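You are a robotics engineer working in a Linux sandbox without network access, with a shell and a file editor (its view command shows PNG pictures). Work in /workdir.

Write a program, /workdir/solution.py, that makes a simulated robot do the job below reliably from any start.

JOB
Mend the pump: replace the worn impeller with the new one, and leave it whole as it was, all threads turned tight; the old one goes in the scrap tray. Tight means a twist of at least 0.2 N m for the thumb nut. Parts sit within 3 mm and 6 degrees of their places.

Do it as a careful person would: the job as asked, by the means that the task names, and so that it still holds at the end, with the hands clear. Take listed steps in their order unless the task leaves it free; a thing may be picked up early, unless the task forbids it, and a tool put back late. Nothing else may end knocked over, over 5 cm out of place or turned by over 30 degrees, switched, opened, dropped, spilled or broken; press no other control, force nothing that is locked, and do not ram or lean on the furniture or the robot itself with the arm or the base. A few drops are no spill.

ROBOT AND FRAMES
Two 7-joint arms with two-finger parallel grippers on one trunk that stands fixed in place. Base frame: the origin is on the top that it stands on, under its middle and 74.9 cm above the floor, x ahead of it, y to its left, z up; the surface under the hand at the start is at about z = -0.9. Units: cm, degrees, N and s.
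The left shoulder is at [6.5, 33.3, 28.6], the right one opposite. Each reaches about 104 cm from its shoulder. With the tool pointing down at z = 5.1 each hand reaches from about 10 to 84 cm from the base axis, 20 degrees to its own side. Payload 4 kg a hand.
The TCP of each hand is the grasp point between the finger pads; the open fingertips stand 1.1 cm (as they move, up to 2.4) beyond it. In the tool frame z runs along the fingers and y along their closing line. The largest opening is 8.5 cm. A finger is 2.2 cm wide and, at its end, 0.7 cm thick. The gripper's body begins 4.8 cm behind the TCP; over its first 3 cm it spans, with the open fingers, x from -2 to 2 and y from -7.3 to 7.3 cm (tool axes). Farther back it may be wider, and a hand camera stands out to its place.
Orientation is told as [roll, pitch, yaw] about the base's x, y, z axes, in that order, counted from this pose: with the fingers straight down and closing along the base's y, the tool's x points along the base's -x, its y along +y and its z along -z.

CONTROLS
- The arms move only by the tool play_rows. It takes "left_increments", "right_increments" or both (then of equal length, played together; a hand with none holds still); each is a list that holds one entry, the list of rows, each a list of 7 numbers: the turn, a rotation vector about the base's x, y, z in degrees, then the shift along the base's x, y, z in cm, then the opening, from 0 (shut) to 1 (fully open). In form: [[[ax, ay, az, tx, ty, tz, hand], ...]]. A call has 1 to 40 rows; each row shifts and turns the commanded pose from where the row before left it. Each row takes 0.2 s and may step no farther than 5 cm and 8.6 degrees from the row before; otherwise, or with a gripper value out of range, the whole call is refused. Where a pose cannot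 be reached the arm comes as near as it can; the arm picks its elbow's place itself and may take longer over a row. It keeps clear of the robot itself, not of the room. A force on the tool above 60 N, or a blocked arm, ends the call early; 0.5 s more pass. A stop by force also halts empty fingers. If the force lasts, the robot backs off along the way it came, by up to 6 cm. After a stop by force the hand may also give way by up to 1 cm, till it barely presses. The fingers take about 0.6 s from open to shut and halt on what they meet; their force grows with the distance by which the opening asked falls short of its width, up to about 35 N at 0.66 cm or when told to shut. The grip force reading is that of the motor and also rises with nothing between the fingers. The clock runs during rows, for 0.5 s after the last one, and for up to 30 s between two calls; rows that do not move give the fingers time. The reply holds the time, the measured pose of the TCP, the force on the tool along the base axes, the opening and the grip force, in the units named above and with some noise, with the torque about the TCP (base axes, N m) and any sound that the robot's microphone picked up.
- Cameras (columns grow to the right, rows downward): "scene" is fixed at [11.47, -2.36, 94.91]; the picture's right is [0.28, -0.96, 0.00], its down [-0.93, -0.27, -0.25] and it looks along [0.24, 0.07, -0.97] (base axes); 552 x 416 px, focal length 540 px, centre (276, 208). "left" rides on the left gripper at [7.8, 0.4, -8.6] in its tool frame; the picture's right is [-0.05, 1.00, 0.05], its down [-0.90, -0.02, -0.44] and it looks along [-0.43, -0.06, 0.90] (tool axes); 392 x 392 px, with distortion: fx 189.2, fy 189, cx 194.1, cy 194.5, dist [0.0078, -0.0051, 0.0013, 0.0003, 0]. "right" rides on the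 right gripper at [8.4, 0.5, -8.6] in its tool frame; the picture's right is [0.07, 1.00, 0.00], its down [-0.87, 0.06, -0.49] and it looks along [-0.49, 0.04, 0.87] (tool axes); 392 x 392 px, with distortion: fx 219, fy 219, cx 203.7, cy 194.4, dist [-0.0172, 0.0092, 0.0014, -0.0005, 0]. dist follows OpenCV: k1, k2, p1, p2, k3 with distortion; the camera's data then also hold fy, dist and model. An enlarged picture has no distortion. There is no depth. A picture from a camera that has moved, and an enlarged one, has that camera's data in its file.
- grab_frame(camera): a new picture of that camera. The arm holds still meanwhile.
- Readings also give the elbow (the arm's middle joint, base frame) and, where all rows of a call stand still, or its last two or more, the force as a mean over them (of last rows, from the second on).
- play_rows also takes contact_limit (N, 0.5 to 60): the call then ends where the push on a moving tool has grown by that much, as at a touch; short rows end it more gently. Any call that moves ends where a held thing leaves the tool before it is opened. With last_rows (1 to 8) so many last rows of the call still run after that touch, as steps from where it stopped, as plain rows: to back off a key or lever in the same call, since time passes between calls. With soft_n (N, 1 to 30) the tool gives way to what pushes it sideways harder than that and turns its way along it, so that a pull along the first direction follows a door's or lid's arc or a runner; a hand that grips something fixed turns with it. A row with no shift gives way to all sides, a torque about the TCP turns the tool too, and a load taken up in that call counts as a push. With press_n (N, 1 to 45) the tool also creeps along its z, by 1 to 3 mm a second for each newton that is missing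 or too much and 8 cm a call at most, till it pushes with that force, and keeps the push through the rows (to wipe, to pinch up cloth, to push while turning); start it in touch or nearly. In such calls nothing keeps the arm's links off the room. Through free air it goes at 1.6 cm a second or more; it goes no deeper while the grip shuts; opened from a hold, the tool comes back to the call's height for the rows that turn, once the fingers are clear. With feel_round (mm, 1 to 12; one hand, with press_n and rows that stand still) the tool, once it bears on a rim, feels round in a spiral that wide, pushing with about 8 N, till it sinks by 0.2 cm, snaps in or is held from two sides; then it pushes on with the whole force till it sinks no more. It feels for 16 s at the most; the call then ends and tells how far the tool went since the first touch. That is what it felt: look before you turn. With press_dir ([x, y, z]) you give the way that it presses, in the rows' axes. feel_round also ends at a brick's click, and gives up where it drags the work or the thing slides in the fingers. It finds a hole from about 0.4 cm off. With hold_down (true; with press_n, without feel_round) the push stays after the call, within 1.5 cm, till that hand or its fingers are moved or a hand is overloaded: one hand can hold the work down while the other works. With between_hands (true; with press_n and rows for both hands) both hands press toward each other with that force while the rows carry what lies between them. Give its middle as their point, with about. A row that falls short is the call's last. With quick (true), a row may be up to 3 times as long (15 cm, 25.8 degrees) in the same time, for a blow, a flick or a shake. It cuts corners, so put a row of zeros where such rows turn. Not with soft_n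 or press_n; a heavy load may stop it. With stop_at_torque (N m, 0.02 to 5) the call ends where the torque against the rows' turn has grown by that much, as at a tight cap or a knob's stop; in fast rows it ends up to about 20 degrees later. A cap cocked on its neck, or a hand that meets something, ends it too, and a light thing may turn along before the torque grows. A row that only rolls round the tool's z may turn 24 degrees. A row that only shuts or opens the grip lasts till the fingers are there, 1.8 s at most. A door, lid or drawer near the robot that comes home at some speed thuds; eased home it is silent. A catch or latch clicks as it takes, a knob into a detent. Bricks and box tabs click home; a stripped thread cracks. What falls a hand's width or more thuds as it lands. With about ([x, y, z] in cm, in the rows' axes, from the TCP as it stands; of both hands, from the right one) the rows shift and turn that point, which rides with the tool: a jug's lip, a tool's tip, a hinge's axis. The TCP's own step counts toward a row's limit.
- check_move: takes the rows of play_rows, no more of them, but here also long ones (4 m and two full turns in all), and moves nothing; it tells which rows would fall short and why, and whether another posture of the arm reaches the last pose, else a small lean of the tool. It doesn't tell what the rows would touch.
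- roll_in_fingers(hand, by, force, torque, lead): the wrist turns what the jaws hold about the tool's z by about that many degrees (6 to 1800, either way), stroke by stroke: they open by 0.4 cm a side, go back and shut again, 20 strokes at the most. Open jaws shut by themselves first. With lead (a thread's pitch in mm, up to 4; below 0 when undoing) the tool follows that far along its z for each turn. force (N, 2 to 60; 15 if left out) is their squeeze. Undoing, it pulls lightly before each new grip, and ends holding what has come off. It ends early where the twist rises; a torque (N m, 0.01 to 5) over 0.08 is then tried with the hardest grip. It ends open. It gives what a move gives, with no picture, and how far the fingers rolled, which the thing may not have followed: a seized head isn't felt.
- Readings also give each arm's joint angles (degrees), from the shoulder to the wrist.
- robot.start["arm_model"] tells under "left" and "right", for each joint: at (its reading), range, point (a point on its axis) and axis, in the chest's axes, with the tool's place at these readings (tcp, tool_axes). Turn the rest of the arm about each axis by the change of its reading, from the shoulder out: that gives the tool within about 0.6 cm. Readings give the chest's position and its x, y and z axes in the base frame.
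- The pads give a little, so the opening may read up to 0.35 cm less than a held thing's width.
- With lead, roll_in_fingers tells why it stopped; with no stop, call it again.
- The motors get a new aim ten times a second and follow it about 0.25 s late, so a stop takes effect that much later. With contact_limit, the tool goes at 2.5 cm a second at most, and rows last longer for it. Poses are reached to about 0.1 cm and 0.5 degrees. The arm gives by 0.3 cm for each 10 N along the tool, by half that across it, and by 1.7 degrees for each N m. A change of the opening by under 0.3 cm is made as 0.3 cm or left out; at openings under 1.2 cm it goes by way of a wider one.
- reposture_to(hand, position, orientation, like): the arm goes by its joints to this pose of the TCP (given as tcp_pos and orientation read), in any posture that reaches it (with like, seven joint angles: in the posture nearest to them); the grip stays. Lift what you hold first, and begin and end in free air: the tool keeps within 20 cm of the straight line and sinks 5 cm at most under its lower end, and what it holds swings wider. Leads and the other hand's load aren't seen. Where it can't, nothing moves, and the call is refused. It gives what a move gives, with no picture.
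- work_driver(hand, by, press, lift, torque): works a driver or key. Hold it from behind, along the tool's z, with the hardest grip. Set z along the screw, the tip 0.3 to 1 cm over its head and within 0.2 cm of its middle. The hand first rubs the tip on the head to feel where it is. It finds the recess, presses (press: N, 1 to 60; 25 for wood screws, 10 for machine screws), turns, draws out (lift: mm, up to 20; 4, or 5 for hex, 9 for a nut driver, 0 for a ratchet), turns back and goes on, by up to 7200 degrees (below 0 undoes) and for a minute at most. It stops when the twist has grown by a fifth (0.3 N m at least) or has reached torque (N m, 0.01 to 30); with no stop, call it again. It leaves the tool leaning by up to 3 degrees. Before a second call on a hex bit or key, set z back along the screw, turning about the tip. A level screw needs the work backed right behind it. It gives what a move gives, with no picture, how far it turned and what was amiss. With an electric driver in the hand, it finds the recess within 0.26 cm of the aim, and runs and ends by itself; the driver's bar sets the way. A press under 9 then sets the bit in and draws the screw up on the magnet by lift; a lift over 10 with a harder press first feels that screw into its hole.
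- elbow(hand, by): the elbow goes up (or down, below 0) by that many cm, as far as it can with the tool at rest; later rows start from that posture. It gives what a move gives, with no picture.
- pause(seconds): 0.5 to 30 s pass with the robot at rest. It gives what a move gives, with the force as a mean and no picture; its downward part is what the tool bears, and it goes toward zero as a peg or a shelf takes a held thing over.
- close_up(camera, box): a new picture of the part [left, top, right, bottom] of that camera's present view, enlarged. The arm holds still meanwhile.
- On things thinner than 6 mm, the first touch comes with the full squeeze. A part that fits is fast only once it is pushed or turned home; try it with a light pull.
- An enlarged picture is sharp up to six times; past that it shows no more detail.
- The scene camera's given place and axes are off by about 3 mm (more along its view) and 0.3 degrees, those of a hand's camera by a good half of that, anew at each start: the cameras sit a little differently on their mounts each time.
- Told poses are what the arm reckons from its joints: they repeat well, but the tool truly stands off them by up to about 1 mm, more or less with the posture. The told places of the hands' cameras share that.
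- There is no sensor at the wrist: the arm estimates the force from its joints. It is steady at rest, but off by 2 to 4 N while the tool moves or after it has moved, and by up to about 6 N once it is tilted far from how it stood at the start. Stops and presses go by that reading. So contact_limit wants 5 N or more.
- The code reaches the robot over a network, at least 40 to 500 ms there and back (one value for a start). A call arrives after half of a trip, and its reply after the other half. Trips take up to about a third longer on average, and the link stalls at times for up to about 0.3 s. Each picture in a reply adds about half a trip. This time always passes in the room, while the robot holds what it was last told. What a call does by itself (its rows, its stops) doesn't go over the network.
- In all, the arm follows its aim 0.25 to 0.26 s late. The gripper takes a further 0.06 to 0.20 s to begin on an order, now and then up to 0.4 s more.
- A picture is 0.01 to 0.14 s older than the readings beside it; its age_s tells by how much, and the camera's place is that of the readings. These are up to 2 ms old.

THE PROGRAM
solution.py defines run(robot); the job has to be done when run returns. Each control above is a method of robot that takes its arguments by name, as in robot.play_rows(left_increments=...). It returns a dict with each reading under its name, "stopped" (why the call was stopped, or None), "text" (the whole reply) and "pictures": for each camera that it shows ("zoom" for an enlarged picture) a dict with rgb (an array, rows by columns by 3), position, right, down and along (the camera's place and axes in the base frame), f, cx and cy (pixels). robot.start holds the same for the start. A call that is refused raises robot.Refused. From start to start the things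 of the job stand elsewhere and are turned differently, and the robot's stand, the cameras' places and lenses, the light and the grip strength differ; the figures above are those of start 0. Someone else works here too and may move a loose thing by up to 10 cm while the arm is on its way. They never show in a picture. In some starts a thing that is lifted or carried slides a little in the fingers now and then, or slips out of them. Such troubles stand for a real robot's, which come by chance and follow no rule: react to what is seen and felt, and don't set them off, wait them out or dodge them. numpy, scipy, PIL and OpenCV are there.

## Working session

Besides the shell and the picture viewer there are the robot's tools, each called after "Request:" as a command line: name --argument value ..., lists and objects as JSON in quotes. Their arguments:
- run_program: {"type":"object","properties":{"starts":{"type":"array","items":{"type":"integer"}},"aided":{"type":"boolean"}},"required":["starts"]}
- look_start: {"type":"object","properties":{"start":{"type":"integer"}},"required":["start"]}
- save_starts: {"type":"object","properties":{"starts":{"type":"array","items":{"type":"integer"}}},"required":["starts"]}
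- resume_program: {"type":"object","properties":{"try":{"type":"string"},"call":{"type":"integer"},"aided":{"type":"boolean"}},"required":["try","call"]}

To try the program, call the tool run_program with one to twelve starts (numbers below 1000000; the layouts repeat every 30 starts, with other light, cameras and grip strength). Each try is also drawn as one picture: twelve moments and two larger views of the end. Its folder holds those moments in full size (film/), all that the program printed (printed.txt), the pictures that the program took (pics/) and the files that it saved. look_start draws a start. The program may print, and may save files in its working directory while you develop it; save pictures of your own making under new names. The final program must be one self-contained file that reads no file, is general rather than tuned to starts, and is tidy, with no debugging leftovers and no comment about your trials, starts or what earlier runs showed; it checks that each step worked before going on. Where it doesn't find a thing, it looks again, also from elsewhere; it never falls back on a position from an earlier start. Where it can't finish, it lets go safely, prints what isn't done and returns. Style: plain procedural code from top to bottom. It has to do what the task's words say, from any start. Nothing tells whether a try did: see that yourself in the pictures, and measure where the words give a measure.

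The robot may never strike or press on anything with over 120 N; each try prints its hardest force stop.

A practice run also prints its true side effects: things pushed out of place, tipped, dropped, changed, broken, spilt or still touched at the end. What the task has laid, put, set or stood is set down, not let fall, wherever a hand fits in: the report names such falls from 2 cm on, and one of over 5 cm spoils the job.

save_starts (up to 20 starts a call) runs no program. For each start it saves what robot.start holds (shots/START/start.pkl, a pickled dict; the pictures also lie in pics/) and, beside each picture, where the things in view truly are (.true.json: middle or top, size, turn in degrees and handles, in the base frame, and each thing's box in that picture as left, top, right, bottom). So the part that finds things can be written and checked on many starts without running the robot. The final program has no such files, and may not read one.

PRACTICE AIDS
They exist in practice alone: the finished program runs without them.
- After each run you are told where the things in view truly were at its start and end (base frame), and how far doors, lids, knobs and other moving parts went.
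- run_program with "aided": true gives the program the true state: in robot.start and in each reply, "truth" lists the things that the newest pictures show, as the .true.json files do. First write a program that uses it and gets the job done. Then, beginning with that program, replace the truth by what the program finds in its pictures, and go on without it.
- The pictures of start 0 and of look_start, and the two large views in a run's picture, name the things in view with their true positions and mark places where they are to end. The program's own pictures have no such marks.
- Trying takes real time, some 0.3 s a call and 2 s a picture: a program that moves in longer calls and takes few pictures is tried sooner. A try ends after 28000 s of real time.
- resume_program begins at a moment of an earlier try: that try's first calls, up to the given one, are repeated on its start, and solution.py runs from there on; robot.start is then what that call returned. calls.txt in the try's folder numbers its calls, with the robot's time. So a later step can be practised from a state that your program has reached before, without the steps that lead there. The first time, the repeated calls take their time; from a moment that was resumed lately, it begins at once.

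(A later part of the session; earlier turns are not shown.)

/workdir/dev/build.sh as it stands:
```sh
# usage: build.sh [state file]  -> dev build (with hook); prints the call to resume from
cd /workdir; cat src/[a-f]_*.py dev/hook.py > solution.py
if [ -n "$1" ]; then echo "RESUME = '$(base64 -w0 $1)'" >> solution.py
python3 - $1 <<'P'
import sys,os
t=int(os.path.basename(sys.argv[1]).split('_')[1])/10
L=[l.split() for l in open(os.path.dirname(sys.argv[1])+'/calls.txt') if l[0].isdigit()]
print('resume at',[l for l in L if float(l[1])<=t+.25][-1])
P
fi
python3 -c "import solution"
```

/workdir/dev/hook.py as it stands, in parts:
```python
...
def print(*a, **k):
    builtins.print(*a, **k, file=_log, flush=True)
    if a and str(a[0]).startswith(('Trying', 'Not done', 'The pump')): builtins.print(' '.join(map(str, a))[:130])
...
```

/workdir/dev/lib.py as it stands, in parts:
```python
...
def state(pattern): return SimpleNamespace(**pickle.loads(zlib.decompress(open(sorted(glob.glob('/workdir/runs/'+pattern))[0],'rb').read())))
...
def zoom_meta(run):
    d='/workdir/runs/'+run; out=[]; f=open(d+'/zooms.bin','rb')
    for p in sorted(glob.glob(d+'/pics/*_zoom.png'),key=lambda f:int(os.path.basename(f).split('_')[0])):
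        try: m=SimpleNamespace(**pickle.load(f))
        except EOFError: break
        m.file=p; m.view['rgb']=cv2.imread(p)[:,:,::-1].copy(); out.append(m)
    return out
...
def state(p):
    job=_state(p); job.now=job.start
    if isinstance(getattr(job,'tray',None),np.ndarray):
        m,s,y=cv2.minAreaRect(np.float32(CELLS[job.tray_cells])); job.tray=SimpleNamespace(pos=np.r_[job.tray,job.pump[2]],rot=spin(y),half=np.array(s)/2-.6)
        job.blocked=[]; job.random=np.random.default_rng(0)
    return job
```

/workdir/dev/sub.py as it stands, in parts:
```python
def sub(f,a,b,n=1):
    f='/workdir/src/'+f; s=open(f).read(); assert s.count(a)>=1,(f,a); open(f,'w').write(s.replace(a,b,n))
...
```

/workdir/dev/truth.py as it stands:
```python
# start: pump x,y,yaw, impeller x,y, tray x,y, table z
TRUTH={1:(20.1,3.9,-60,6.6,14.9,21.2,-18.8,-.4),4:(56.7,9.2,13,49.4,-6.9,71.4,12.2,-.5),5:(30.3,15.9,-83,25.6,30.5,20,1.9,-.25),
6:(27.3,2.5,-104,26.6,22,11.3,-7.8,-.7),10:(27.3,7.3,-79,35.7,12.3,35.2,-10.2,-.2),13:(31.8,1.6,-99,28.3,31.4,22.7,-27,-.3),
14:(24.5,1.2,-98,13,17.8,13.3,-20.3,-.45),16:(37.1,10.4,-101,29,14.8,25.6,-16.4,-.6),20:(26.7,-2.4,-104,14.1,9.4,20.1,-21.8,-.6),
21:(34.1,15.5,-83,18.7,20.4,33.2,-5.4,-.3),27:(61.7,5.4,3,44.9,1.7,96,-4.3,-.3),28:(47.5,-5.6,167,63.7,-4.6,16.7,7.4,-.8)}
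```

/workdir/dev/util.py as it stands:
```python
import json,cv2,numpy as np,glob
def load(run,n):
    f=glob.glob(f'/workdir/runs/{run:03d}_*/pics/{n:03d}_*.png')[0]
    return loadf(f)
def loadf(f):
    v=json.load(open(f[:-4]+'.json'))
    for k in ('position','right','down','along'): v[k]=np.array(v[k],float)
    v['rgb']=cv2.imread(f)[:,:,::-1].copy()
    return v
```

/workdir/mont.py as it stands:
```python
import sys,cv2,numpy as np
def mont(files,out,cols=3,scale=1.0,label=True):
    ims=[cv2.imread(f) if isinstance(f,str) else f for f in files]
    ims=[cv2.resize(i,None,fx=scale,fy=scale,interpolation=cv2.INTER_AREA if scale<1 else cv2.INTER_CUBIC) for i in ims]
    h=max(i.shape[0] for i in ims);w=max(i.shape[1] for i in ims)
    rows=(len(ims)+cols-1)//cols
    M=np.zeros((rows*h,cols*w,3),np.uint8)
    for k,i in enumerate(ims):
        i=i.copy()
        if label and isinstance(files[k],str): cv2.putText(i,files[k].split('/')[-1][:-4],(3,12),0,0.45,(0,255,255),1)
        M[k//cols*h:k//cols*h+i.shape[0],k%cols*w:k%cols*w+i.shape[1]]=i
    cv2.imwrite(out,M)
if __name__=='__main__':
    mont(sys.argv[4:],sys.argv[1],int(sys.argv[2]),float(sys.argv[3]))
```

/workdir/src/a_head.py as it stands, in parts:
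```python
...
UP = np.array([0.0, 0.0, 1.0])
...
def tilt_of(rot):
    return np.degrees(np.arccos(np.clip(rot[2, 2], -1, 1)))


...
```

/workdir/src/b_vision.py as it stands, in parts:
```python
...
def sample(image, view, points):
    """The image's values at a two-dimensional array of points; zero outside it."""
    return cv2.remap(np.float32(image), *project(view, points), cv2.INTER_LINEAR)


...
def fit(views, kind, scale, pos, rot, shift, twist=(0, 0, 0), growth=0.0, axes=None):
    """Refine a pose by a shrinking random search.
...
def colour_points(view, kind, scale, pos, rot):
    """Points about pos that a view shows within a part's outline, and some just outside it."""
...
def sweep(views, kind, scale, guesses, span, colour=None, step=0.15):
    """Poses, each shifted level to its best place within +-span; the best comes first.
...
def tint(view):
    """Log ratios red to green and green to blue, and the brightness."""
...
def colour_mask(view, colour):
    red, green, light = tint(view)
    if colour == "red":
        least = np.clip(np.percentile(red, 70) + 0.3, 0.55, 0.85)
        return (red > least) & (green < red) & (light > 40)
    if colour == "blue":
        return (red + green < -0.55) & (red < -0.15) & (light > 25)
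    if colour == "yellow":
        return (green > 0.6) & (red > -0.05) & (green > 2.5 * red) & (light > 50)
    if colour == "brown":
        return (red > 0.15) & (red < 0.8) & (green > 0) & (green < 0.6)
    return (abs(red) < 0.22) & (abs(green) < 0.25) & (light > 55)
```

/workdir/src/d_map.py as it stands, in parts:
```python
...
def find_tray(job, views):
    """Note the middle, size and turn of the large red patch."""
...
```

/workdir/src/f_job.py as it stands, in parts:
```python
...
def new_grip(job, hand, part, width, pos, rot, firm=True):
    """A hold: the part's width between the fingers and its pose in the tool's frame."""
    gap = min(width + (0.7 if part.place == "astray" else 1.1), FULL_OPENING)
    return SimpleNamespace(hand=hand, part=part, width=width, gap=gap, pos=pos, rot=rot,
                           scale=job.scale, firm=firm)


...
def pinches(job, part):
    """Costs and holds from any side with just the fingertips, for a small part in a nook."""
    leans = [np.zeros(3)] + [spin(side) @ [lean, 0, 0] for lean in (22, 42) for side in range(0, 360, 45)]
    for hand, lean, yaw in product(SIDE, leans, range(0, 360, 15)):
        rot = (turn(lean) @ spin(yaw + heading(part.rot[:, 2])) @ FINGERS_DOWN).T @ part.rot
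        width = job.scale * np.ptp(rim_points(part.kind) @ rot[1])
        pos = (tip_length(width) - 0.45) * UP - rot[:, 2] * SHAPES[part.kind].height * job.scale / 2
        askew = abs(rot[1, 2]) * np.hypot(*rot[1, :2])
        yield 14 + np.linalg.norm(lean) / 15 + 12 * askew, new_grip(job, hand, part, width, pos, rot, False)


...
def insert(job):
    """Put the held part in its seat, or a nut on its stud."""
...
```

```bash
cd /workdir && cat > dev/t_yellow.py <<'E'
exec(open('/workdir/dev/lib.py').read())
rows=[];ims=[]
for d in sorted(glob.glob('/workdir/runs/02[59]_*')+glob.glob('/workdir/runs/030_*')):
    run=os.path.basename(d)
    try: ms=zoom_meta(run)
    except Exception as e: continue
    ms=[m for m in ms if m.part is not None and m.part.kind=='cap' and m.who.startswith('look_at') and m.part.place=='table']
    for m in ms[-1:]:
        v=m.view; v.pop('tint',None)
        g=sweep([v],'cap',m.scale,[(m.part.pos,m.part.rot)],1.5)[0]
        s=fit([v],'cap',m.scale,*g,(.2,.2,0))
        if s.score<.35: continue
        i,o=colour_points(v,'cap',m.scale,s.pos,s.rot)
        T=np.dstack(tint(v))
        a=sample(T,v,s.pos+i[None])[0]; b=sample(T,v,s.pos+o[None])[0]
        sh=[sample(colour_mask(v,'yellow'),v,s.pos+p[None]).mean() for p in (i,o)]
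        print(run[:3],run[9:].ljust(4),'in',np.percentile(a[:,0],[15,50,85]),np.percentile(a[:,1],[15,50,85]),int(np.median(a[:,2])),'out',np.median(b,0)[:2],np.percentile(b[:,1],90).round(2),'view',np.percentile(T[...,0],70).round(2),np.percentile(T[...,1],70).round(2),np.round(sh,2))
E
python3 dev/t_yellow.py
```

```text
025 31   in [0.13 0.14 0.15] [1.16 1.19 1.22] 172 out [0.32 0.37] 0.39 view 0.33 0.37 [1. 0.]
025 33   in [0.15 0.15 0.27] [0.73 0.75 0.95] 228 out [0.17 0.41] 0.44 view 0.18 0.41 [0.93 0.  ]
025 46   in [0.09 0.1  0.21] [0.31 0.35 0.79] 245 out [0.26 0.09] 0.18 view 0.3 0.14 [0.23 0.  ]
025 58   in [0.17 0.17 0.18] [1.27 1.31 1.33] 215 out [0.55 0.41] 0.44 view 0.55 0.42 [1. 0.]
025 69   in [-0.05 -0.05 -0.04] [0.81 0.83 0.84] 175 out [0.13 0.35] 0.37 view 0.14 0.37 [0.59 0.  ]
025 70   in [0.08 0.09 0.22] [0.64 0.69 1.11] 201 out [0.17 0.54] 0.72 view 0.18 0.61 [0.94 0.21]
025 71   in [0.03 0.04 0.11] [1.14 1.18 1.24] 150 out [0.22 0.58] 0.64 view 0.23 0.57 [0.98 0.2 ]
025 72   in [0.08 0.09 0.14] [0.96 0.97 1.02] 174 out [0.37 0.4 ] 0.45 view 0.38 0.41 [1. 0.]
025 73   in [0.19 0.2  0.21] [1.18 1.21 1.24] 154 out [0.4  0.35] 0.38 view 0.41 0.36 [1. 0.]
025 75   in [0.12 0.13 0.23] [0.86 0.89 1.12] 217 out [0.35 0.19] 0.25 view 0.37 0.21 [1. 0.]
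025 77   in [0.12 0.12 0.21] [0.86 0.89 1.2 ] 245 out [0.23 0.65] 0.9 view 0.24 0.7 [1.   0.71]
029 69   in [-0.07 -0.07 -0.  ] [0.49 0.54 0.85] 208 out [0.08 0.23] 0.26 view 0.08 0.25 [0.23 0.  ]
029 71   in [0.03 0.04 0.1 ] [1.12 1.14 1.22] 148 out [0.23 0.53] 0.64 view 0.21 0.55 [0.97 0.08]
029 72   in [0.05 0.05 0.13] [0.79 0.81 0.97] 204 out [0.28 0.29] 0.33 view 0.29 0.3 [0.96 0.  ]
029 74   in [0.16 0.17 0.18] [1.22 1.28 1.3 ] 195 out [0.31 0.8 ] 0.82 view 0.31 0.81 [1.   0.92]
029 78   in [0.23 0.24 0.29] [1.09 1.11 1.13] 209 out [0.36 0.69] 0.85 view 0.35 0.72 [1. 0.]
029 79   in [0.07 0.07 0.08] [0.85 0.89 0.93] 182 out [0.27 0.13] 0.15 view 0.28 0.15 [0.98 0.  ]
029 80   in [0.01 0.01 0.02] [1.08 1.14 1.15] 210 out [0.13 0.43] 0.45 view 0.13 0.43 [0.99 0.  ]
029 82   in [0.2  0.2  0.21] [1.65 1.71 1.78] 205 out [0.61 0.84] 0.93 view 0.6 0.86 [0.99 0.  ]
029 83   in [0.12 0.12 0.26] [0.78 0.83 1.23] 214 out [0.27 0.53] 0.82 view 0.29 0.65 [1.   0.07]
029 84   in [0.14 0.14 0.21] [0.73 0.73 0.81] 209 out [0.34 0.1 ] 0.16 view 0.38 0.13 [1. 0.]
029 85   in [0.   0.01 0.05] [0.84 0.86 0.93] 220 out [0.29 0.44] 0.49 view 0.29 0.47 [1. 0.]
030 111  in [0.1  0.11 0.12] [1.03 1.04 1.06] 198 out [0.42 0.26] 0.28 view 0.42 0.26 [1. 0.]
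030 118  in [0.2  0.22 0.22] [0.82 0.83 0.84] 192 out [0.36 0.08] 0.11 view 0.37 0.09 [0.92 0.  ]
030 92   in [0.03 0.05 0.1 ] [0.77 0.82 0.95] 254 out [0.32 0.5 ] 0.62 view 0.35 0.56 [0.95 0.  ]
030 93   in [0.09 0.27 0.38] [0.21 1.   1.4 ] 144 out [0.35 0.22] 0.36 view 0.37 0.16 [0.66 0.  ]
030 95   in [0.1  0.11 0.14] [0.91 0.92 0.93] 185 out [0.21 0.39] 0.43 view 0.2 0.4 [1. 0.]
030 97   in [0.17 0.18 0.26] [0.86 0.87 1.09] 197 out [0.25 0.36] 0.48 view 0.26 0.4 [1. 0.]
030 98   in [0.07 0.08 0.09] [0.99 1.01 1.02] 194 out [0.24 0.46] 0.48 view 0.24 0.47 [1. 0.]
```

```bash
cd /workdir && python3 - <<'E'
import sys; sys.path.insert(0,'dev')
from sub import sub
sub('src/b_vision.py','''        return (green > 0.6) & (red > -0.05) & (green > 2.5 * red) & (light > 50)
''','''        yellow = green - 2 * red
        least = np.clip(np.percentile(yellow, 70) + 0.18, 0.1, 0.5)
        return (yellow > least) & (green > 0.3) & (red > -0.15) & (light > 50)
''')
E
cat dev/sub.py; python3 dev/t_yellow.py | awk '{print $1,$2,$(NF-2),$(NF-1),$NF}' | tr '\n' ';'; echo; cat dev/t_tray.py; cat dev/t_search.py; ls dev; ls runs | awk -F_ '{print $1}' | uniq -c | tr '\n' ' '
```

```text
def sub(f,a,b,n=1):
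    f='/workdir/src/'+f; s=open(f).read(); assert s.count(a)>=1,(f,a); open(f,'w').write(s.replace(a,b,n))
def func(f,name,new):
    "replace a whole top-level function"
    import re
    f='/workdir/src/'+f; s=open(f).read(); i=s.index('def '+name+'(')
    m=re.search(r'\n\n\n(?=\S)|\n*\Z',s[i:]); j=i+m.start()
    open(f,'w').write(s[:i]+new.strip('\n')+s[j:])
025 31 0.37 [1. 0.];025 33 [0.93 0. ];025 46 [0.23 0. ];025 58 0.42 [1. 0.];025 69 [0.59 0. ];025 70 0.61 [0.94 0.21];025 71 [0.98 0.2 ];025 72 0.41 [1. 0.];025 73 0.36 [1. 0.];025 75 0.21 [1. 0.];025 77 0.7 [1. 0.71];029 69 [0.23 0. ];029 71 0.55 [0.97 0.08];029 72 [0.96 0. ];029 74 0.81 [1. 0.92];029 78 0.72 [1. 0.];029 79 [0.98 0. ];029 80 [0.99 0. ];029 82 [0.99 0. ];029 83 0.65 [1. 0.07];029 84 0.13 [1. 0.];029 85 0.47 [1. 0.];030 111 0.26 [1. 0.];030 118 [0.92 0. ];030 92 [0.95 0. ];030 93 [0.66 0. ];030 95 0.4 [1. 0.];030 97 0.4 [1. 0.];030 98 0.47 [1. 0.];
exec(open('dev/lib.py').read())
np.set_printoptions(precision=1)
key=lambda f:int(os.path.basename(f).split('_')[0])
TR={31:(21.2,-18.8),33:(37.1,-7.4),46:(25.6,-16.4),58:(16.7,7.4),69:(40.2,-5.2),70:(35.2,-10.2),71:(36.3,-14.7),72:(23.3,-13.5),73:(22.7,-27),74:(13.3,-20.3),75:(31.3,-7.8),77:(36.9,-28.2),34:(71.4,12.2),35:(20,1.9),36:(11.3,-7.8),57:(96,-4.3)}
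for k in TR:
    d=sorted(glob.glob(f'runs/02[05]_start{k}'))[-1]
    j=state(d[5:]+'/state_*take_off_firstnut.bin'); old=j.tray; j.mapped=False
    V=[]
    for f in [f for f in sorted(glob.glob(f'{d}/pics/*.png'),key=key) if 'zoom' not in f]:
        v=loadf(f); V.append(v)
        if 'scene' not in f: v['tool']=(v['position']+500*UP,np.eye(3),8.5)
    s=find_tray(j,V[:12]); out=f'{k} old {old-TR[k]} new {j.tray-TR[k]} {np.int32(s)}'; j.mapped=True
    for i in range(12,min(len(V),16),2):
        try: s=find_tray(j,V[i:i+2]); out+=f' | {j.tray-TR[k]} {np.int32(s)}'
        except RuntimeError: out+=' | none'
    j.views=V[:12]; p=j.pump.copy(); map_table(j); find_pump(j)
    print(out, 'P%.1f'%np.linalg.norm(j.pump-p))
exec(open('/workdir/dev/lib.py').read())
import itertools,multiprocessing as mp
cv2.setNumThreads(1)
def job_at(run,t):
    fs=[f for f in sorted(glob.glob(f'/workdir/runs/{run}/state_*')) if int(os.path.basename(f).split('_')[1])/10<=t]
    return state(run+'/'+os.path.basename(fs[-1]))
def one(a):
    run,i,ms=a; job=job_at(run,ms[0].t)
    part=[p for p in job.parts.values() if job.skip_to.endswith(p.name.replace(' ',''))][0]
    if ms[0].part is not None: part=job.parts[ms[0].part.name]
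    views=[m.view for m in ms]; t=time.time()
    pts=[ms[0].point] if len(ms)==3 else suspects(job,part,views,ms[0].point)
    R=[best_pose(job,part,views,p) for p in pts]
    if not R: return None
    r=max(R,key=lambda r:r.score)
    return r.score,f'{run[-2:]} {i} n{len(ms)} {part.name[:8]} {middle_of(job,r).round(1)} t{tilt_of(r.rot):.0f} S{r.score:.2f} e{r.edge:.2f} i{r.inside:.2f} o{r.outside:.2f} {time.time()-t:.0f}s'
A=[]
for run in sorted(sum([glob.glob('/workdir/runs/'+p) for p in sys.argv[1:]],[])):
    run=os.path.basename(run)
    S=[(i,m) for i,m in enumerate(zoom_meta(run)) if 'search' in m.who]
    for k,g in itertools.groupby(S,key=lambda im:tuple(im[1].point)):
        g=list(g); A.append((run,g[0][0],[m for _,m in g]))
with mp.Pool(os.cpu_count()) as P:
    for r in P.map(one,A,1):
        if r and r[0]>.45: print(r[1])
build.sh
dims.py
hook.py
lib.py
scan.py
sol_018.py
sub.py
t_search.py
t_tray.py
t_yellow.py
tail.py
truth.py
util.py
wander.py
x1.py
x2.py
x_base.py
      1 003       1 004       1 005       1 006       1 007       1 008       1 009       1 010       1 011       1 012       1 013       1 014       1 015       6 016      12 017       1 018       1 019      12 020       1 021       1 022       1 023       1 024      12 025       1 026       1 027       1 028      12 029      12 030       6 031 Traceback (most recent call last):
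  File "<stdin>", line 3, in <module>
  File "/workdir/dev/sub.py", line 2, in sub
    f='/workdir/src/'+f; s=open(f).read(); assert s.count(a)>=1,(f,a); open(f,'w').write(s.replace(a,b,n))
                           ~~~~^^^
FileNotFoundError: [Errno 2] No such file or directory: '/workdir/src/src/b_vision.py'
```

```bash
cd /workdir && python3 - <<'E'
import sys; sys.path.insert(0,'dev')
from sub import sub
sub('b_vision.py','''        return (green > 0.6) & (red > -0.05) & (green > 2.5 * red) & (light > 50)
''','''        yellow = green - 2 * red
        least = np.clip(np.percentile(yellow, 70) + 0.18, 0.1, 0.5)
        return (yellow > least) & (green > 0.3) & (red > -0.15) & (light > 50)
''')
E
python3 dev/t_yellow.py | sed 's/ in .*view [^[]*//' | tr '\n' ';'; echo; head -c 900 dev/truth.py; echo; ls runs/029_start69 | head -40 | tr '\n' ' '; ls shots | tr '\n' ' '
```

```text
025 31  [1. 0.];025 33  [0.93 0.  ];025 46  [0.89 0.  ];025 58  [1. 0.];025 69  [1. 0.];025 70  [0.96 0.  ];025 71  [0.98 0.  ];025 72  [1. 0.];025 73  [1. 0.];025 75  [1. 0.];025 77  [1.   0.07];029 69  [1. 0.];029 71  [0.97 0.  ];029 72  [0.99 0.  ];029 74  [1. 0.];029 78  [1. 0.];029 79  [1. 0.];029 80  [1. 0.];029 82  [1. 0.];029 83  [1.   0.01];029 84  [1. 0.];029 85  [1. 0.];030 111 [1. 0.];030 118 [0.96 0.  ];030 92  [0.98 0.  ];030 93  [0.67 0.  ];030 95  [1. 0.];030 97  [1. 0.];030 98  [1. 0.];
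# start: pump x,y,yaw, impeller x,y, tray x,y, table z
TRUTH={1:(20.1,3.9,-60,6.6,14.9,21.2,-18.8,-.4),4:(56.7,9.2,13,49.4,-6.9,71.4,12.2,-.5),5:(30.3,15.9,-83,25.6,30.5,20,1.9,-.25),
6:(27.3,2.5,-104,26.6,22,11.3,-7.8,-.7),10:(27.3,7.3,-79,35.7,12.3,35.2,-10.2,-.2),13:(31.8,1.6,-99,28.3,31.4,22.7,-27,-.3),
14:(24.5,1.2,-98,13,17.8,13.3,-20.3,-.45),16:(37.1,10.4,-101,29,14.8,25.6,-16.4,-.6),20:(26.7,-2.4,-104,14.1,9.4,20.1,-21.8,-.6),
21:(34.1,15.5,-83,18.7,20.4,33.2,-5.4,-.3),27:(61.7,5.4,3,44.9,1.7,96,-4.3,-.3),28:(47.5,-5.6,167,63.7,-4.6,16.7,7.4,-.8)}

calls.txt film film.png log.txt pics printed.txt solution.py state_00000_survey.bin state_00303_calibrate_left.bin state_00664_calibrate_right.bin state_01034_take_off_firstnut.bin state_03261_take_off_secondnut.bin state_05521_take_off_cover.bin state_06076_take_off_cap.bin state_06076_take_off_ring.bin state_06457_take_off_wornimpeller.bin state_07051_put_on_newimpeller.bin state_07689_put_on_cap.bin state_08137_put_on_cover.bin state_08137_put_on_ring.bin state_08668_put_on_secondnut.bin state_11395_put_on_firstnut.bin state_14260_check_scrap_wornimpeller.bin zooms.bin 0 1 10 11 12 13 14 15 16 17 18 19 2 20 21 22 23 24 25 26 27 28 29 3 4 5 6 7 8 9 
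```

```bash
cd /workdir && cat > dev/t_tray.py <<'E'
exec(open('dev/lib.py').read())
np.set_printoptions(precision=1)
key=lambda f:int(os.path.basename(f).split('_')[0])
TR={31:(21.2,-18.8),33:(37.1,-7.4),46:(25.6,-16.4),58:(16.7,7.4),69:(40.2,-5.2),70:(35.2,-10.2),71:(36.3,-14.7),72:(23.3,-13.5),73:(22.7,-27),74:(13.3,-20.3),75:(31.3,-7.8),77:(36.9,-28.2),34:(71.4,12.2),35:(20,1.9),36:(11.3,-7.8),57:(96,-4.3)}
TR={k%30:v for k,v in TR.items()}
for k in range(30):
    for f in glob.glob(f'shots/{k}/**/*.true.json',recursive=True):
        j=json.load(open(f)); L=j if isinstance(j,list) else j.get('things',j)
        for t in (L if isinstance(L,list) else L.values()):
            if isinstance(t,dict) and 'scrap' in str(t.get('name','')): TR.setdefault(k,tuple((t.get('middle') or t.get('top'))[:2]))
for d in sorted(glob.glob('runs/02[059]_start*')+glob.glob('runs/030_start*')):
    k=int(d.split('start')[1])
    try: j=state(d[5:]+'/state_*take_off_firstnut.bin')
    except Exception as e: continue
    V=[]
    for f in [f for f in sorted(glob.glob(f'{d}/pics/*.png'),key=key) if 'zoom' not in f]:
        v=loadf(f); V.append(v)
        if 'scene' not in f: v['tool']=(v['position']+500*UP,np.eye(3),8.5)
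    tr=np.array(TR.get(k%30,(0,0)))
    try: find_tray(j,V[:12]); out=f'{k} {j.tray.pos[:2]-tr} {j.tray.half}'
    except RuntimeError: out=f'{k} NONE'
    for i in range(12,min(len(V),14)):
        if 'tool' not in V[i]: continue
        try: find_tray(j,V[i:i+1]); out+=f' | {j.tray.pos[:2]-tr} {j.tray.half}'
        except RuntimeError: out+=' | none'
    print(out)
E
python3 dev/t_tray.py
```

```text
Traceback (most recent call last):
  File "/workdir/dev/t_tray.py", line 10, in <module>
    if isinstance(t,dict) and 'scrap' in str(t.get('name','')): TR.setdefault(k,tuple((t.get('middle') or t.get('top'))[:2]))
                                                                                      ~~~~~~~~~~~~~~~~~~~~~~~~~~~~~~~~~^^^^
TypeError: 'NoneType' object is not subscriptable
```

```bash
cd /workdir && grep -h -A14 -i scrap $(grep -l -i scrap shots/0/pics/*.true.json | head -1) | head -c 600
```

```text
{"time_s": 0.0, "things": [{"name": "impeller", "centre": [37.4, 15.0, 0.2], "size": [5.0, 5.0, 2.2], "yaw": 132.0, "tilt": 0, "foot_top_z": [-0.9, 1.3], "box": [173, 151, 192, 170]}, {"name": "inlet ring", "centre": [33.1, 5.8, 7.9], "size": [7.9, 7.9, 2.0], "yaw": -98.0, "tilt": 0, "foot_top_z": [6.9, 8.9], "box": [127, 135, 153, 161]}, {"name": "pump cover", "centre": [33.1, 5.8, 10.6], "size": [14.7, 7.9, 5.7], "yaw": -98.0, "tilt": 0, "foot_top_z": [7.8, 13.5], "box": [110, 135, 169, 170]}, {"name": "retaining cap", "centre": [33.1, 5.8, 8.9], "size": [1.8, 1.8, 1.5], "yaw": -98.0, "tilt"
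```

```bash
cd /workdir && sed -i "s/(t.get('middle') or t.get('top'))/t['centre']/" dev/t_tray.py && python3 dev/t_tray.py
```

```text
Traceback (most recent call last):
  File "/workdir/dev/t_tray.py", line 10, in <module>
    if isinstance(t,dict) and 'scrap' in str(t.get('name','')): TR.setdefault(k,tuple(t['centre'][:2]))
                                                                                      ~^^^^^^^^^^
KeyError: 'centre'
```

```bash
cd /workdir && grep -oh '{"name": "scrap[^}]*}' shots/*/pics/*.true.json | head -2;  sed -i "s/t\['centre'\]/[v for n,v in t.items() if 'cent' in n or 'top' == n][0]/" dev/t_tray.py && python3 dev/t_tray.py
```

```text
{"name": "scrap", "top": [38.2, -11.3, -0.5], "size": [11.5, 9.7], "yaw": 29.0}
{"name": "scrap tray", "centre": [38.2, -11.3, 0.5], "size": [12.0, 10.3, 2.8], "yaw": 29.0, "tilt": 0, "foot_top_z": [-0.9, 1.9], "box": [59, 139, 116, 193]}
69 [0.3 0.2] [7.2 5.7] | [-0.2 -0.3] [4.6 6.7]
71 [ 0.5 -0.1] [5.3 7.2] | [ 2.  -2.6] [4.6 4.6]
72 [ 0.3 -0.3] [5.8 6.5] | [ 1.7 -1.5] [4.6 4.6]
74 [-0.   0.1] [6.2 6.9] | [ 1.7 -1.7] [7.2 4.6]
78 [-0.1 -0.3] [7.  5.9] | [ 2.  -1.3] [5.5 4.6]
79 [0.1 0.2] [6.9 5.9] | [-0.2 -0.5] [6.2 5.5]
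80 [ 0.3 -0.5] [6.4 6.2] | [ 2.4 -1.7] [5.9 4.6]
82 [ 1.  -0.3] [6. 6.] | [2.5 0.5] [4.6 5.9]
83 [ 0.1 -0.2] [7.2 6.2] | [1.9 0.6] [5.5 6.2]
84 [-0.1 -0.1] [5.9 6.9] | [ 0.4 -0.1] [5.5 6.6]
85 [-0.2 -0.4] [7.2 5.7] | [1.6 0.3] [5.1 6.2]
86 [1.2 0.2] [7.2 4.7]
111 [ 0.3 -0.1] [6.7 5.3]
117 [0.  0.3] [6.2 7.2]
118 [ 0.1 -0.2] [5.1 6.9] | [-0.4 -0.2] [5.5 6.6]
119 [ 1.  -0.1] [6.9 4.8]
91 [0.8 0.8] [5.1 6.6]
92 [0.1 0.1] [5.8 7.2] | [1.4 1.4] [5.1 5.5]
93 [-0.1  0.4] [6.2 7.2]
94 [1.1 0.3] [5.7 5.7]
95 [ 0.5 -0.4] [6.6 5.9] | [0.8 0.8] [4.6 5.9]
96 [ 0.7 -0.2] [6.6 5.1]
97 [0.1 0.1] [7.2 6.4] | [ 1.6 -2. ] [6.1 4.6]
98 [0.2 0.1] [6.7 5.7] | [1.2 2.1] [4.6 5.1]
```

```bash
cd /workdir && python3 - <<'E'
import sys; sys.path.insert(0,'dev')
from sub import sub
sub('f_job.py','''        yield 14 + np.linalg.norm(lean) / 15 + 12 * askew, new_grip(job, hand, part, width, pos, rot, False)
''','''        cost = 13 + (tilt_of(part.rot) / 45) ** 2 + np.linalg.norm(lean) / 15 + 12 * askew
        yield cost, new_grip(job, hand, part, width, pos, rot, False)
''')
E
sh dev/build.sh
```

```text
(no output)
```

Request:
run_program --starts '[121,122,124,125,126,127,128,141,146,147,148,149]'

```text
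start 121: the program ran to its end; ended at 1445 s after 806 calls; force stops 0; side effects: none; picture: runs/032_start121/film.png
truly, at the start (base frame, cm): impeller middle [6.6, 14.9, 0.7], turned 154.0 degrees; inlet ring middle [20.1, 3.9, 8.5], turned -60.0 degrees; pump cover middle [20.1, 3.9, 11.2], turned -60.0 degrees; thumb nut middle [16.9, 9.4, 9.6], turned -147.0 degrees; thumb nut middle [23.4, -1.7, 9.7], turned 120.0 degrees; scrap top [21.2, -18.8, 0.0], turned -47.0 degrees; linen spray can middle [44.0, -21.9, 9.4], turned -158.0 degrees; leaflet middle [45.5, 9.9, 12.0], turned -73.0 degrees; laundry detergent middle [66.6, -27.4, 13.9], turned -163.0 degrees; hair mousse can middle [33.7, 42.4, 9.0], turned 18.0 degrees; scrap tray middle [21.2, -18.8, 1.0], turned -47.0 degrees
truly, at the end (base frame, cm): impeller middle [20.2, 3.9, 7.5], turned -120.0 degrees; inlet ring middle [20.1, 3.8, 8.5], turned -60.0 degrees; pump cover middle [20.1, 3.9, 11.2], turned -60.0 degrees; thumb nut middle [16.9, 9.4, 9.6], turned 146.0 degrees; thumb nut middle [23.4, -1.7, 9.6], turned -108.0 degrees; worn impeller middle [22.1, -18.0, 1.1], turned -120.0 degrees; scrap top [21.2, -18.8, 0.0], turned -47.0 degrees; linen spray can middle [44.0, -21.9, 9.4], turned -158.0 degrees; scrap tray middle [21.2, -18.8, 1.0], turned -47.0 degrees; leaflet middle [45.5, 9.9, 12.0], turned -73.0 degrees
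The pump is mended.

start 122: the program ran to its end; ended at 1500 s after 807 calls; force stops 0; side effects: none; picture: runs/032_start122/film.png
truly, at the start (base frame, cm): impeller middle [15.5, 16.2, 0.5], turned 72.0 degrees; inlet ring middle [34.9, 6.3, 8.4], turned -93.0 degrees; pump cover middle [34.9, 6.3, 11.2], turned -93.0 degrees; thumb nut middle [35.3, 12.7, 9.5], turned -93.0 degrees; thumb nut middle [34.5, -0.2, 9.7], turned -150.0 degrees; scrap top [33.4, -12.1, -0.2], turned -79.0 degrees; scrap tray middle [33.4, -12.1, 0.8], turned -79.0 degrees; leaflet middle [58.4, 4.3, 11.7], turned -108.0 degrees
truly, at the end (base frame, cm): impeller middle [34.9, 6.3, 7.4], turned 88.0 degrees; inlet ring middle [34.9, 6.2, 8.4], turned -104.0 degrees; pump cover middle [34.9, 6.2, 11.2], turned -93.0 degrees; retaining cap middle [34.9, 6.3, 9.4], turned -93.0 degrees; thumb nut middle [35.3, 12.7, 9.5], turned -162.0 degrees; thumb nut middle [34.5, -0.2, 9.5], turned -28.0 degrees; worn impeller middle [34.0, -12.0, 0.9], turned -60.0 degrees; scrap top [33.4, -12.1, -0.2], turned -79.0 degrees; scrap tray middle [33.4, -12.1, 0.8], turned -79.0 degrees; leaflet middle [58.4, 4.3, 11.7], turned -108.0 degrees
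The pump is mended.

start 124: the program ran to its end; ended at 1323 s after 771 calls; force stops 0; side effects: none; picture: runs/032_start124/film.png
truly, at the start (base frame, cm): impeller middle [49.4, -6.9, 0.7], turned 96.0 degrees; inlet ring middle [56.7, 9.2, 9.2], turned 13.0 degrees; pump cover middle [56.7, 9.2, 12.1], turned 13.0 degrees; thumb nut middle [50.0, 7.7, 10.4], turned 13.0 degrees; thumb nut middle [63.5, 10.7, 10.5], turned -179.0 degrees; scrap top [71.4, 12.2, -0.1], turned 0.0 degrees; leaflet middle [41.7, 30.6, 12.3], turned 33.0 degrees
truly, at the end (base frame, cm): impeller middle [56.8, 9.2, 8.1], turned 73.0 degrees; inlet ring middle [56.8, 9.2, 9.2], turned 13.0 degrees; pump cover middle [56.7, 9.2, 12.1], turned 13.0 degrees; thumb nut middle [50.0, 7.7, 10.4], turned -63.0 degrees; thumb nut middle [63.5, 10.7, 10.4], turned 4.0 degrees; worn impeller middle [71.5, 11.9, 1.1], turned 90.0 degrees; scrap top [71.4, 12.2, -0.1], turned 0.0 degrees; scrap tray middle [71.4, 12.2, 0.9], turned 0.0 degrees; leaflet middle [41.7, 30.6, 12.3], turned 33.0 degrees
The pump is mended.

start 125: the program ran to its end; ended at 1398 s after 826 calls; force stops 0; side effects: none; picture: runs/032_start125/film.png
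truly, at the start (base frame, cm): impeller middle [25.6, 30.4, 0.9], turned 173.0 degrees; inlet ring middle [30.3, 15.9, 8.6], turned -83.0 degrees; pump cover middle [30.3, 15.9, 11.3], turned -83.0 degrees; retaining cap middle [30.3, 15.9, 9.6], turned -83.0 degrees; thumb nut middle [29.6, 22.3, 9.8], turned 46.0 degrees; thumb nut middle [31.1, 9.5, 9.7], turned -83.0 degrees; worn impeller middle [30.3, 15.9, 7.6], turned -83.0 degrees; scrap top [20.0, 1.9, 0.1], turned 37.0 degrees; leaflet middle [62.3, 14.0, 13.4], turned -94.0 degrees; scrap tray middle [20.0, 1.9, 1.1], turned 37.0 degrees; laundry detergent middle [34.1, -27.2, 14.0], turned -9.0 degrees
truly, at the end (base frame, cm): impeller middle [30.3, 15.9, 7.7], turned 156.0 degrees; inlet ring middle [30.3, 16.0, 8.6], turned -84.0 degrees; pump cover middle [30.4, 15.9, 11.3], turned -83.0 degrees; retaining cap middle [30.3, 15.9, 9.6], turned -90.0 degrees; thumb nut middle [29.6, 22.3, 9.7], turned 97.0 degrees; thumb nut middle [31.1, 9.5, 9.7], turned -121.0 degrees; worn impeller middle [20.1, 2.1, 1.2], turned -60.0 degrees; scrap top [20.0, 2.0, 0.1], turned 37.0 degrees; scrap tray middle [20.0, 2.0, 1.1], turned 37.0 degrees; laundry detergent middle [34.1, -27.2, 14.0], turned -9.0 degrees
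Trying to fit the second nut: the fingers didn't get the second nut.
The pump is mended.

start 126: the program ran to its end; ended at 1349 s after 675 calls; force stops 0; side effects: none; picture: runs/032_start126/film.png
truly, at the start (base frame, cm): impeller middle [26.6, 22.0, 0.4], turned 100.0 degrees; inlet ring middle [27.3, 2.5, 8.3], turned -104.0 degrees; pump cover middle [27.3, 2.5, 11.1], turned -104.0 degrees; retaining cap middle [27.3, 2.5, 9.3], turned -104.0 degrees; thumb nut middle [28.8, 8.8, 9.5], turned 64.0 degrees; thumb nut middle [25.8, -3.8, 9.5], turned -124.0 degrees; worn impeller middle [27.3, 2.5, 7.3], turned -104.0 degrees; scrap top [11.3, -7.8, -0.3], turned -121.0 degrees; small spray bottle middle [43.9, 34.7, 10.5], turned 6.0 degrees; bathroom spray middle [32.1, -19.4, 12.8], turned 139.0 degrees; leaflet middle [57.3, -5.1, 11.5], turned -92.0 degrees; scrap tray middle [11.3, -7.8, 0.9], turned -121.0 degrees
truly, at the end (base frame, cm): impeller middle [27.3, 2.6, 7.3], turned 137.0 degrees; inlet ring middle [27.3, 2.6, 8.3], turned -104.0 degrees; pump cover middle [27.4, 2.6, 11.0], turned -104.0 degrees; retaining cap middle [27.3, 2.5, 9.3], turned -105.0 degrees; thumb nut middle [28.8, 8.8, 9.4], turned -112.0 degrees; thumb nut middle [25.8, -3.8, 9.4], turned -136.0 degrees; worn impeller middle [12.2, -8.1, 0.8], turned -120.0 degrees; scrap top [11.3, -7.8, -0.3], turned -121.0 degrees; bathroom spray middle [32.1, -19.4, 12.8], turned 139.0 degrees; scrap tray middle [11.3, -7.8, 0.9], turned -121.0 degrees; small spray bottle middle [43.9, 34.7, 10.5], turned 6.0 degrees
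The pump is mended.

start 127: the program ran to its end; ended at 1241 s after 693 calls; force stops 0; side effects: none; picture: runs/032_start127/film.png
truly, at the start (base frame, cm): impeller middle [37.2, 15.5, 0.9], turned -141.0 degrees; inlet ring middle [29.0, 5.4, 9.4], turned -100.0 degrees; pump cover middle [29.0, 5.4, 12.3], turned -100.0 degrees; thumb nut middle [30.2, 12.2, 10.6], turned -151.0 degrees; thumb nut middle [27.8, -1.5, 10.7], turned 114.0 degrees; scrap top [35.4, -14.0, 0.1], turned -165.0 degrees; laundry detergent middle [42.2, 46.8, 14.0], turned 14.0 degrees; scrap tray middle [35.4, -14.0, 1.1], turned -165.0 degrees; leaflet middle [60.4, 1.7, 13.2], turned -99.0 degrees
truly, at the end (base frame, cm): impeller middle [29.0, 5.3, 8.3], turned -160.0 degrees; inlet ring middle [29.1, 5.3, 9.4], turned -100.0 degrees; pump cover middle [29.1, 5.3, 12.3], turned -100.0 degrees; retaining cap middle [29.0, 5.4, 10.4], turned -100.0 degrees; thumb nut middle [30.2, 12.2, 10.5], turned -177.0 degrees; thumb nut middle [27.8, -1.5, 10.5], turned -69.0 degrees; worn impeller middle [36.2, -13.9, 1.3], turned -61.0 degrees; scrap top [35.4, -14.0, 0.1], turned -165.0 degrees; scrap tray middle [35.4, -14.0, 1.1], turned -165.0 degrees; laundry detergent middle [42.2, 46.8, 14.0], turned 14.0 degrees; leaflet middle [60.4, 1.7, 13.2], turned -99.0 degrees
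Trying to fit the cover: the cover doesn't go in.
The pump is mended.

start 128: the program ran to its end; ended at 1134 s after 603 calls; force stops 0; side effects: none; picture: runs/032_start128/film.png
truly, at the start (base frame, cm): impeller middle [25.9, 13.3, 1.0], turned -100.0 degrees; inlet ring middle [30.5, -1.9, 9.2], turned -99.0 degrees; pump cover middle [30.5, -1.9, 12.1], turned -99.0 degrees; retaining cap middle [30.5, -1.9, 10.2], turned -99.0 degrees; thumb nut middle [31.6, 4.8, 10.5], turned 127.0 degrees; thumb nut middle [29.4, -8.6, 10.5], turned 33.0 degrees; worn impeller middle [30.5, -1.9, 8.1], turned -99.0 degrees; scrap top [34.3, -19.6, 0.2], turned -88.0 degrees; linen spray can middle [43.2, 9.2, 9.6], turned 117.0 degrees; leaflet middle [58.2, -15.3, 13.0], turned -107.0 degrees; scrap tray middle [34.3, -19.6, 1.4], turned -88.0 degrees; laundry detergent middle [44.2, 33.2, 14.1], turned 4.0 degrees
truly, at the end (base frame, cm): impeller middle [30.6, -1.9, 8.1], turned -159.0 degrees; inlet ring middle [30.5, -2.0, 9.2], turned -99.0 degrees; pump cover middle [30.5, -1.9, 12.1], turned -99.0 degrees; retaining cap middle [30.5, -1.9, 10.2], turned -99.0 degrees; thumb nut middle [31.6, 4.8, 10.3], turned -159.0 degrees; thumb nut middle [29.4, -8.6, 10.3], turned -115.0 degrees; worn impeller middle [35.6, -19.6, 1.4], turned -30.0 degrees; scrap top [34.3, -19.6, 0.2], turned -88.0 degrees; scrap tray middle [34.3, -19.6, 1.4], turned -88.0 degrees; leaflet middle [58.2, -15.3, 13.0], turned -107.0 degrees; linen spray can middle [43.2, 9.2, 9.6], turned 117.0 degrees
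The pump is mended.

start 141: the program ran to its end; ended at 1405 s after 710 calls; force stops 0; side effects: none; picture: runs/032_start141/film.png
truly, at the start (base frame, cm): impeller middle [18.7, 20.4, 1.0], turned -73.0 degrees; inlet ring middle [34.1, 15.5, 9.8], turned -83.0 degrees; pump cover middle [34.1, 15.5, 12.9], turned -83.0 degrees; thumb nut middle [33.2, 22.7, 11.2], turned -37.0 degrees; thumb nut middle [34.9, 8.3, 11.1], turned 3.0 degrees; scrap top [33.2, -5.4, 0.1], turned -117.0 degrees; leaflet middle [54.6, 14.5, 13.1], turned -79.0 degrees; scrap tray middle [33.2, -5.4, 1.2], turned -117.0 degrees
truly, at the end (base frame, cm): inlet ring middle [34.0, 15.6, 9.8], turned -84.0 degrees; pump cover middle [34.0, 15.6, 12.9], turned -84.0 degrees; thumb nut middle [33.2, 22.7, 11.1], turned -144.0 degrees; thumb nut middle [34.9, 8.3, 11.1], turned -30.0 degrees; worn impeller middle [33.9, -5.4, 1.4], turned 0.0 degrees; scrap top [33.3, -5.4, 0.1], turned -117.0 degrees; scrap tray middle [33.3, -5.4, 1.2], turned -117.0 degrees; leaflet middle [54.6, 14.5, 13.1], turned -79.0 degrees; travel wash tube middle [60.0, -20.6, 6.7], turned -158.0 degrees
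Trying to fit the cap: the fingers didn't get the cap.
The pump is mended.

start 146: the program ran to its end; ended at 1394 s after 791 calls; force stops 0; side effects: none; picture: runs/032_start146/film.png
truly, at the start (base frame, cm): impeller middle [12.5, 8.0, 0.8], turned -159.0 degrees; inlet ring middle [28.6, 3.7, 9.1], turned -87.0 degrees; pump cover middle [28.6, 3.7, 12.1], turned -87.0 degrees; retaining cap middle [28.6, 3.7, 10.2], turned -87.0 degrees; thumb nut middle [28.2, 10.6, 10.5], turned -96.0 degrees; thumb nut middle [29.0, -3.1, 10.4], turned -14.0 degrees; worn impeller middle [28.6, 3.7, 8.1], turned -87.0 degrees; scrap top [22.3, -22.2, 0.0], turned -93.0 degrees; linen spray can middle [40.2, -17.1, 9.4], turned -138.0 degrees; leaflet middle [60.3, 3.7, 13.6], turned -74.0 degrees; scrap tray middle [22.3, -22.2, 1.2], turned -93.0 degrees
truly, at the end (base frame, cm): impeller middle [28.6, 3.7, 8.1], turned -147.0 degrees; inlet ring middle [28.6, 3.6, 9.1], turned -87.0 degrees; pump cover middle [28.6, 3.6, 12.1], turned -87.0 degrees; retaining cap middle [28.6, 3.7, 10.2], turned -68.0 degrees; thumb nut middle [28.2, 10.6, 10.3], turned -173.0 degrees; thumb nut middle [29.0, -3.1, 10.3], turned 124.0 degrees; worn impeller middle [23.0, -22.1, 1.2], turned -144.0 degrees; scrap top [22.3, -22.2, 0.0], turned -93.0 degrees; linen spray can middle [40.2, -17.1, 9.4], turned -138.0 degrees; scrap tray middle [22.3, -22.2, 1.2], turned -93.0 degrees
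Trying to fit the cap: the part slipped out of the fingers.
Trying to fit the first nut: the fingers didn't get the first nut.
The pump is mended.

start 147: the program ran to its end; ended at 1756 s after 860 calls; force stops 0; side effects: none; picture: runs/032_start147/film.png
truly, at the start (base frame, cm): impeller middle [44.9, 1.7, 0.9], turned 150.0 degrees; pump cover middle [61.7, 5.4, 12.0], turned 3.0 degrees; thumb nut middle [54.9, 5.0, 10.2], turned 3.0 degrees; thumb nut middle [68.5, 5.8, 10.3], turned -27.0 degrees; scrap top [96.0, -4.2, 0.1], turned 4.0 degrees; leaflet middle [58.9, 30.6, 12.4], turned 7.0 degrees
truly, at the end (base frame, cm): impeller middle [61.7, 5.4, 8.1], turned -176.0 degrees; inlet ring middle [61.6, 5.3, 9.1], turned 7.0 degrees; pump cover middle [61.6, 5.3, 12.0], turned 3.0 degrees; thumb nut middle [54.9, 5.0, 10.2], turned 80.0 degrees; thumb nut middle [68.5, 5.8, 10.2], turned -56.0 degrees; worn impeller middle [96.8, -3.6, 1.3], turned 6.0 degrees; scrap top [96.2, -4.2, 0.1], turned 4.0 degrees; bathroom spray middle [91.9, 17.5, 13.2], turned -48.0 degrees; leaflet middle [58.9, 30.6, 12.4], turned 7.0 degrees; scrap tray middle [96.2, -4.2, 1.2], turned 4.0 degrees
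Trying to take off the cap: the cap doesn't come off.
Trying to take off the worn impeller: the left arm was stopped on its way: stopped in row 15 (left hand): the arm was blocked (upp
Trying to take off the worn impeller: the left arm was stopped on its way: stopped in row 2 (left hand): the arm was blocked (uppe
Trying to take off the worn impeller: the left arm was stopped on its way: stopped in row 2 (left hand): the arm was blocked (uppe
Trying to take off the worn impeller: the left arm was stopped on its way: stopped in row 4 (left hand): the arm was blocked (uppe
Trying to take off the worn impeller: the left arm was stopped on its way: stopped in row 5 (left hand): the arm was blocked (uppe
The pump is mended.

start 148: the program ran to its end; ended at 1241 s after 737 calls; force stops 0; side effects: none; picture: runs/032_start148/film.png
truly, at the start (base frame, cm): impeller middle [63.7, -4.6, 0.3], turned 98.0 degrees; inlet ring middle [47.5, -5.6, 8.1], turned 167.0 degrees; pump cover middle [47.5, -5.6, 10.9], turned 167.0 degrees; thumb nut middle [53.7, -7.0, 9.2], turned 167.0 degrees; thumb nut middle [41.2, -4.2, 9.3], turned 119.0 degrees; scrap top [16.7, 7.4, -0.4], turned 138.0 degrees; leaflet middle [42.2, -30.7, 13.3], turned -175.0 degrees; scrap tray middle [16.7, 7.4, 0.8], turned 138.0 degrees
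truly, at the end (base frame, cm): impeller middle [47.5, -5.6, 7.1], turned 107.0 degrees; pump cover middle [47.5, -5.5, 10.9], turned 167.0 degrees; thumb nut middle [53.7, -7.0, 9.2], turned 152.0 degrees; thumb nut middle [41.2, -4.2, 9.2], turned 107.0 degrees; worn impeller middle [16.6, 7.0, 0.8], turned -180.0 degrees; scrap top [16.7, 7.4, -0.4], turned 138.0 degrees; scrap tray middle [16.7, 7.4, 0.8], turned 138.0 degrees
The pump is mended.

start 149: the program ran to its end; ended at 1408 s after 750 calls; force stops 0; side effects: none; picture: runs/032_start149/film.png
truly, at the start (base frame, cm): impeller middle [20.7, 3.7, 0.6], turned -62.0 degrees; inlet ring middle [32.7, -3.1, 8.4], turned -100.0 degrees; pump cover middle [32.7, -3.1, 11.2], turned -100.0 degrees; thumb nut middle [33.9, 3.3, 9.7], turned 157.0 degrees; thumb nut middle [31.6, -9.4, 9.6], turned 106.0 degrees; scrap top [27.6, -21.2, -0.2], turned -100.0 degrees; leaflet middle [50.8, -13.0, 11.9], turned -101.0 degrees; small spray bottle middle [47.1, 25.1, 10.7], turned 77.0 degrees; linen spray can middle [41.5, -42.2, 9.2], turned -81.0 degrees; scrap tray middle [27.6, -21.2, 0.9], turned -100.0 degrees
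truly, at the end (base frame, cm): retaining cap middle [32.7, -3.1, 9.4], turned -100.0 degrees; thumb nut middle [33.9, 3.3, 9.5], turned -75.0 degrees; worn impeller middle [28.5, -21.7, 1.0], turned -38.0 degrees; scrap top [27.7, -21.3, -0.2], turned -100.0 degrees; scrap tray middle [27.7, -21.3, 0.9], turned -100.0 degrees; leaflet middle [50.8, -13.0, 11.9], turned -101.0 degrees; linen spray can middle [41.5, -42.2, 9.2], turned -81.0 degrees
The pump is mended.
```

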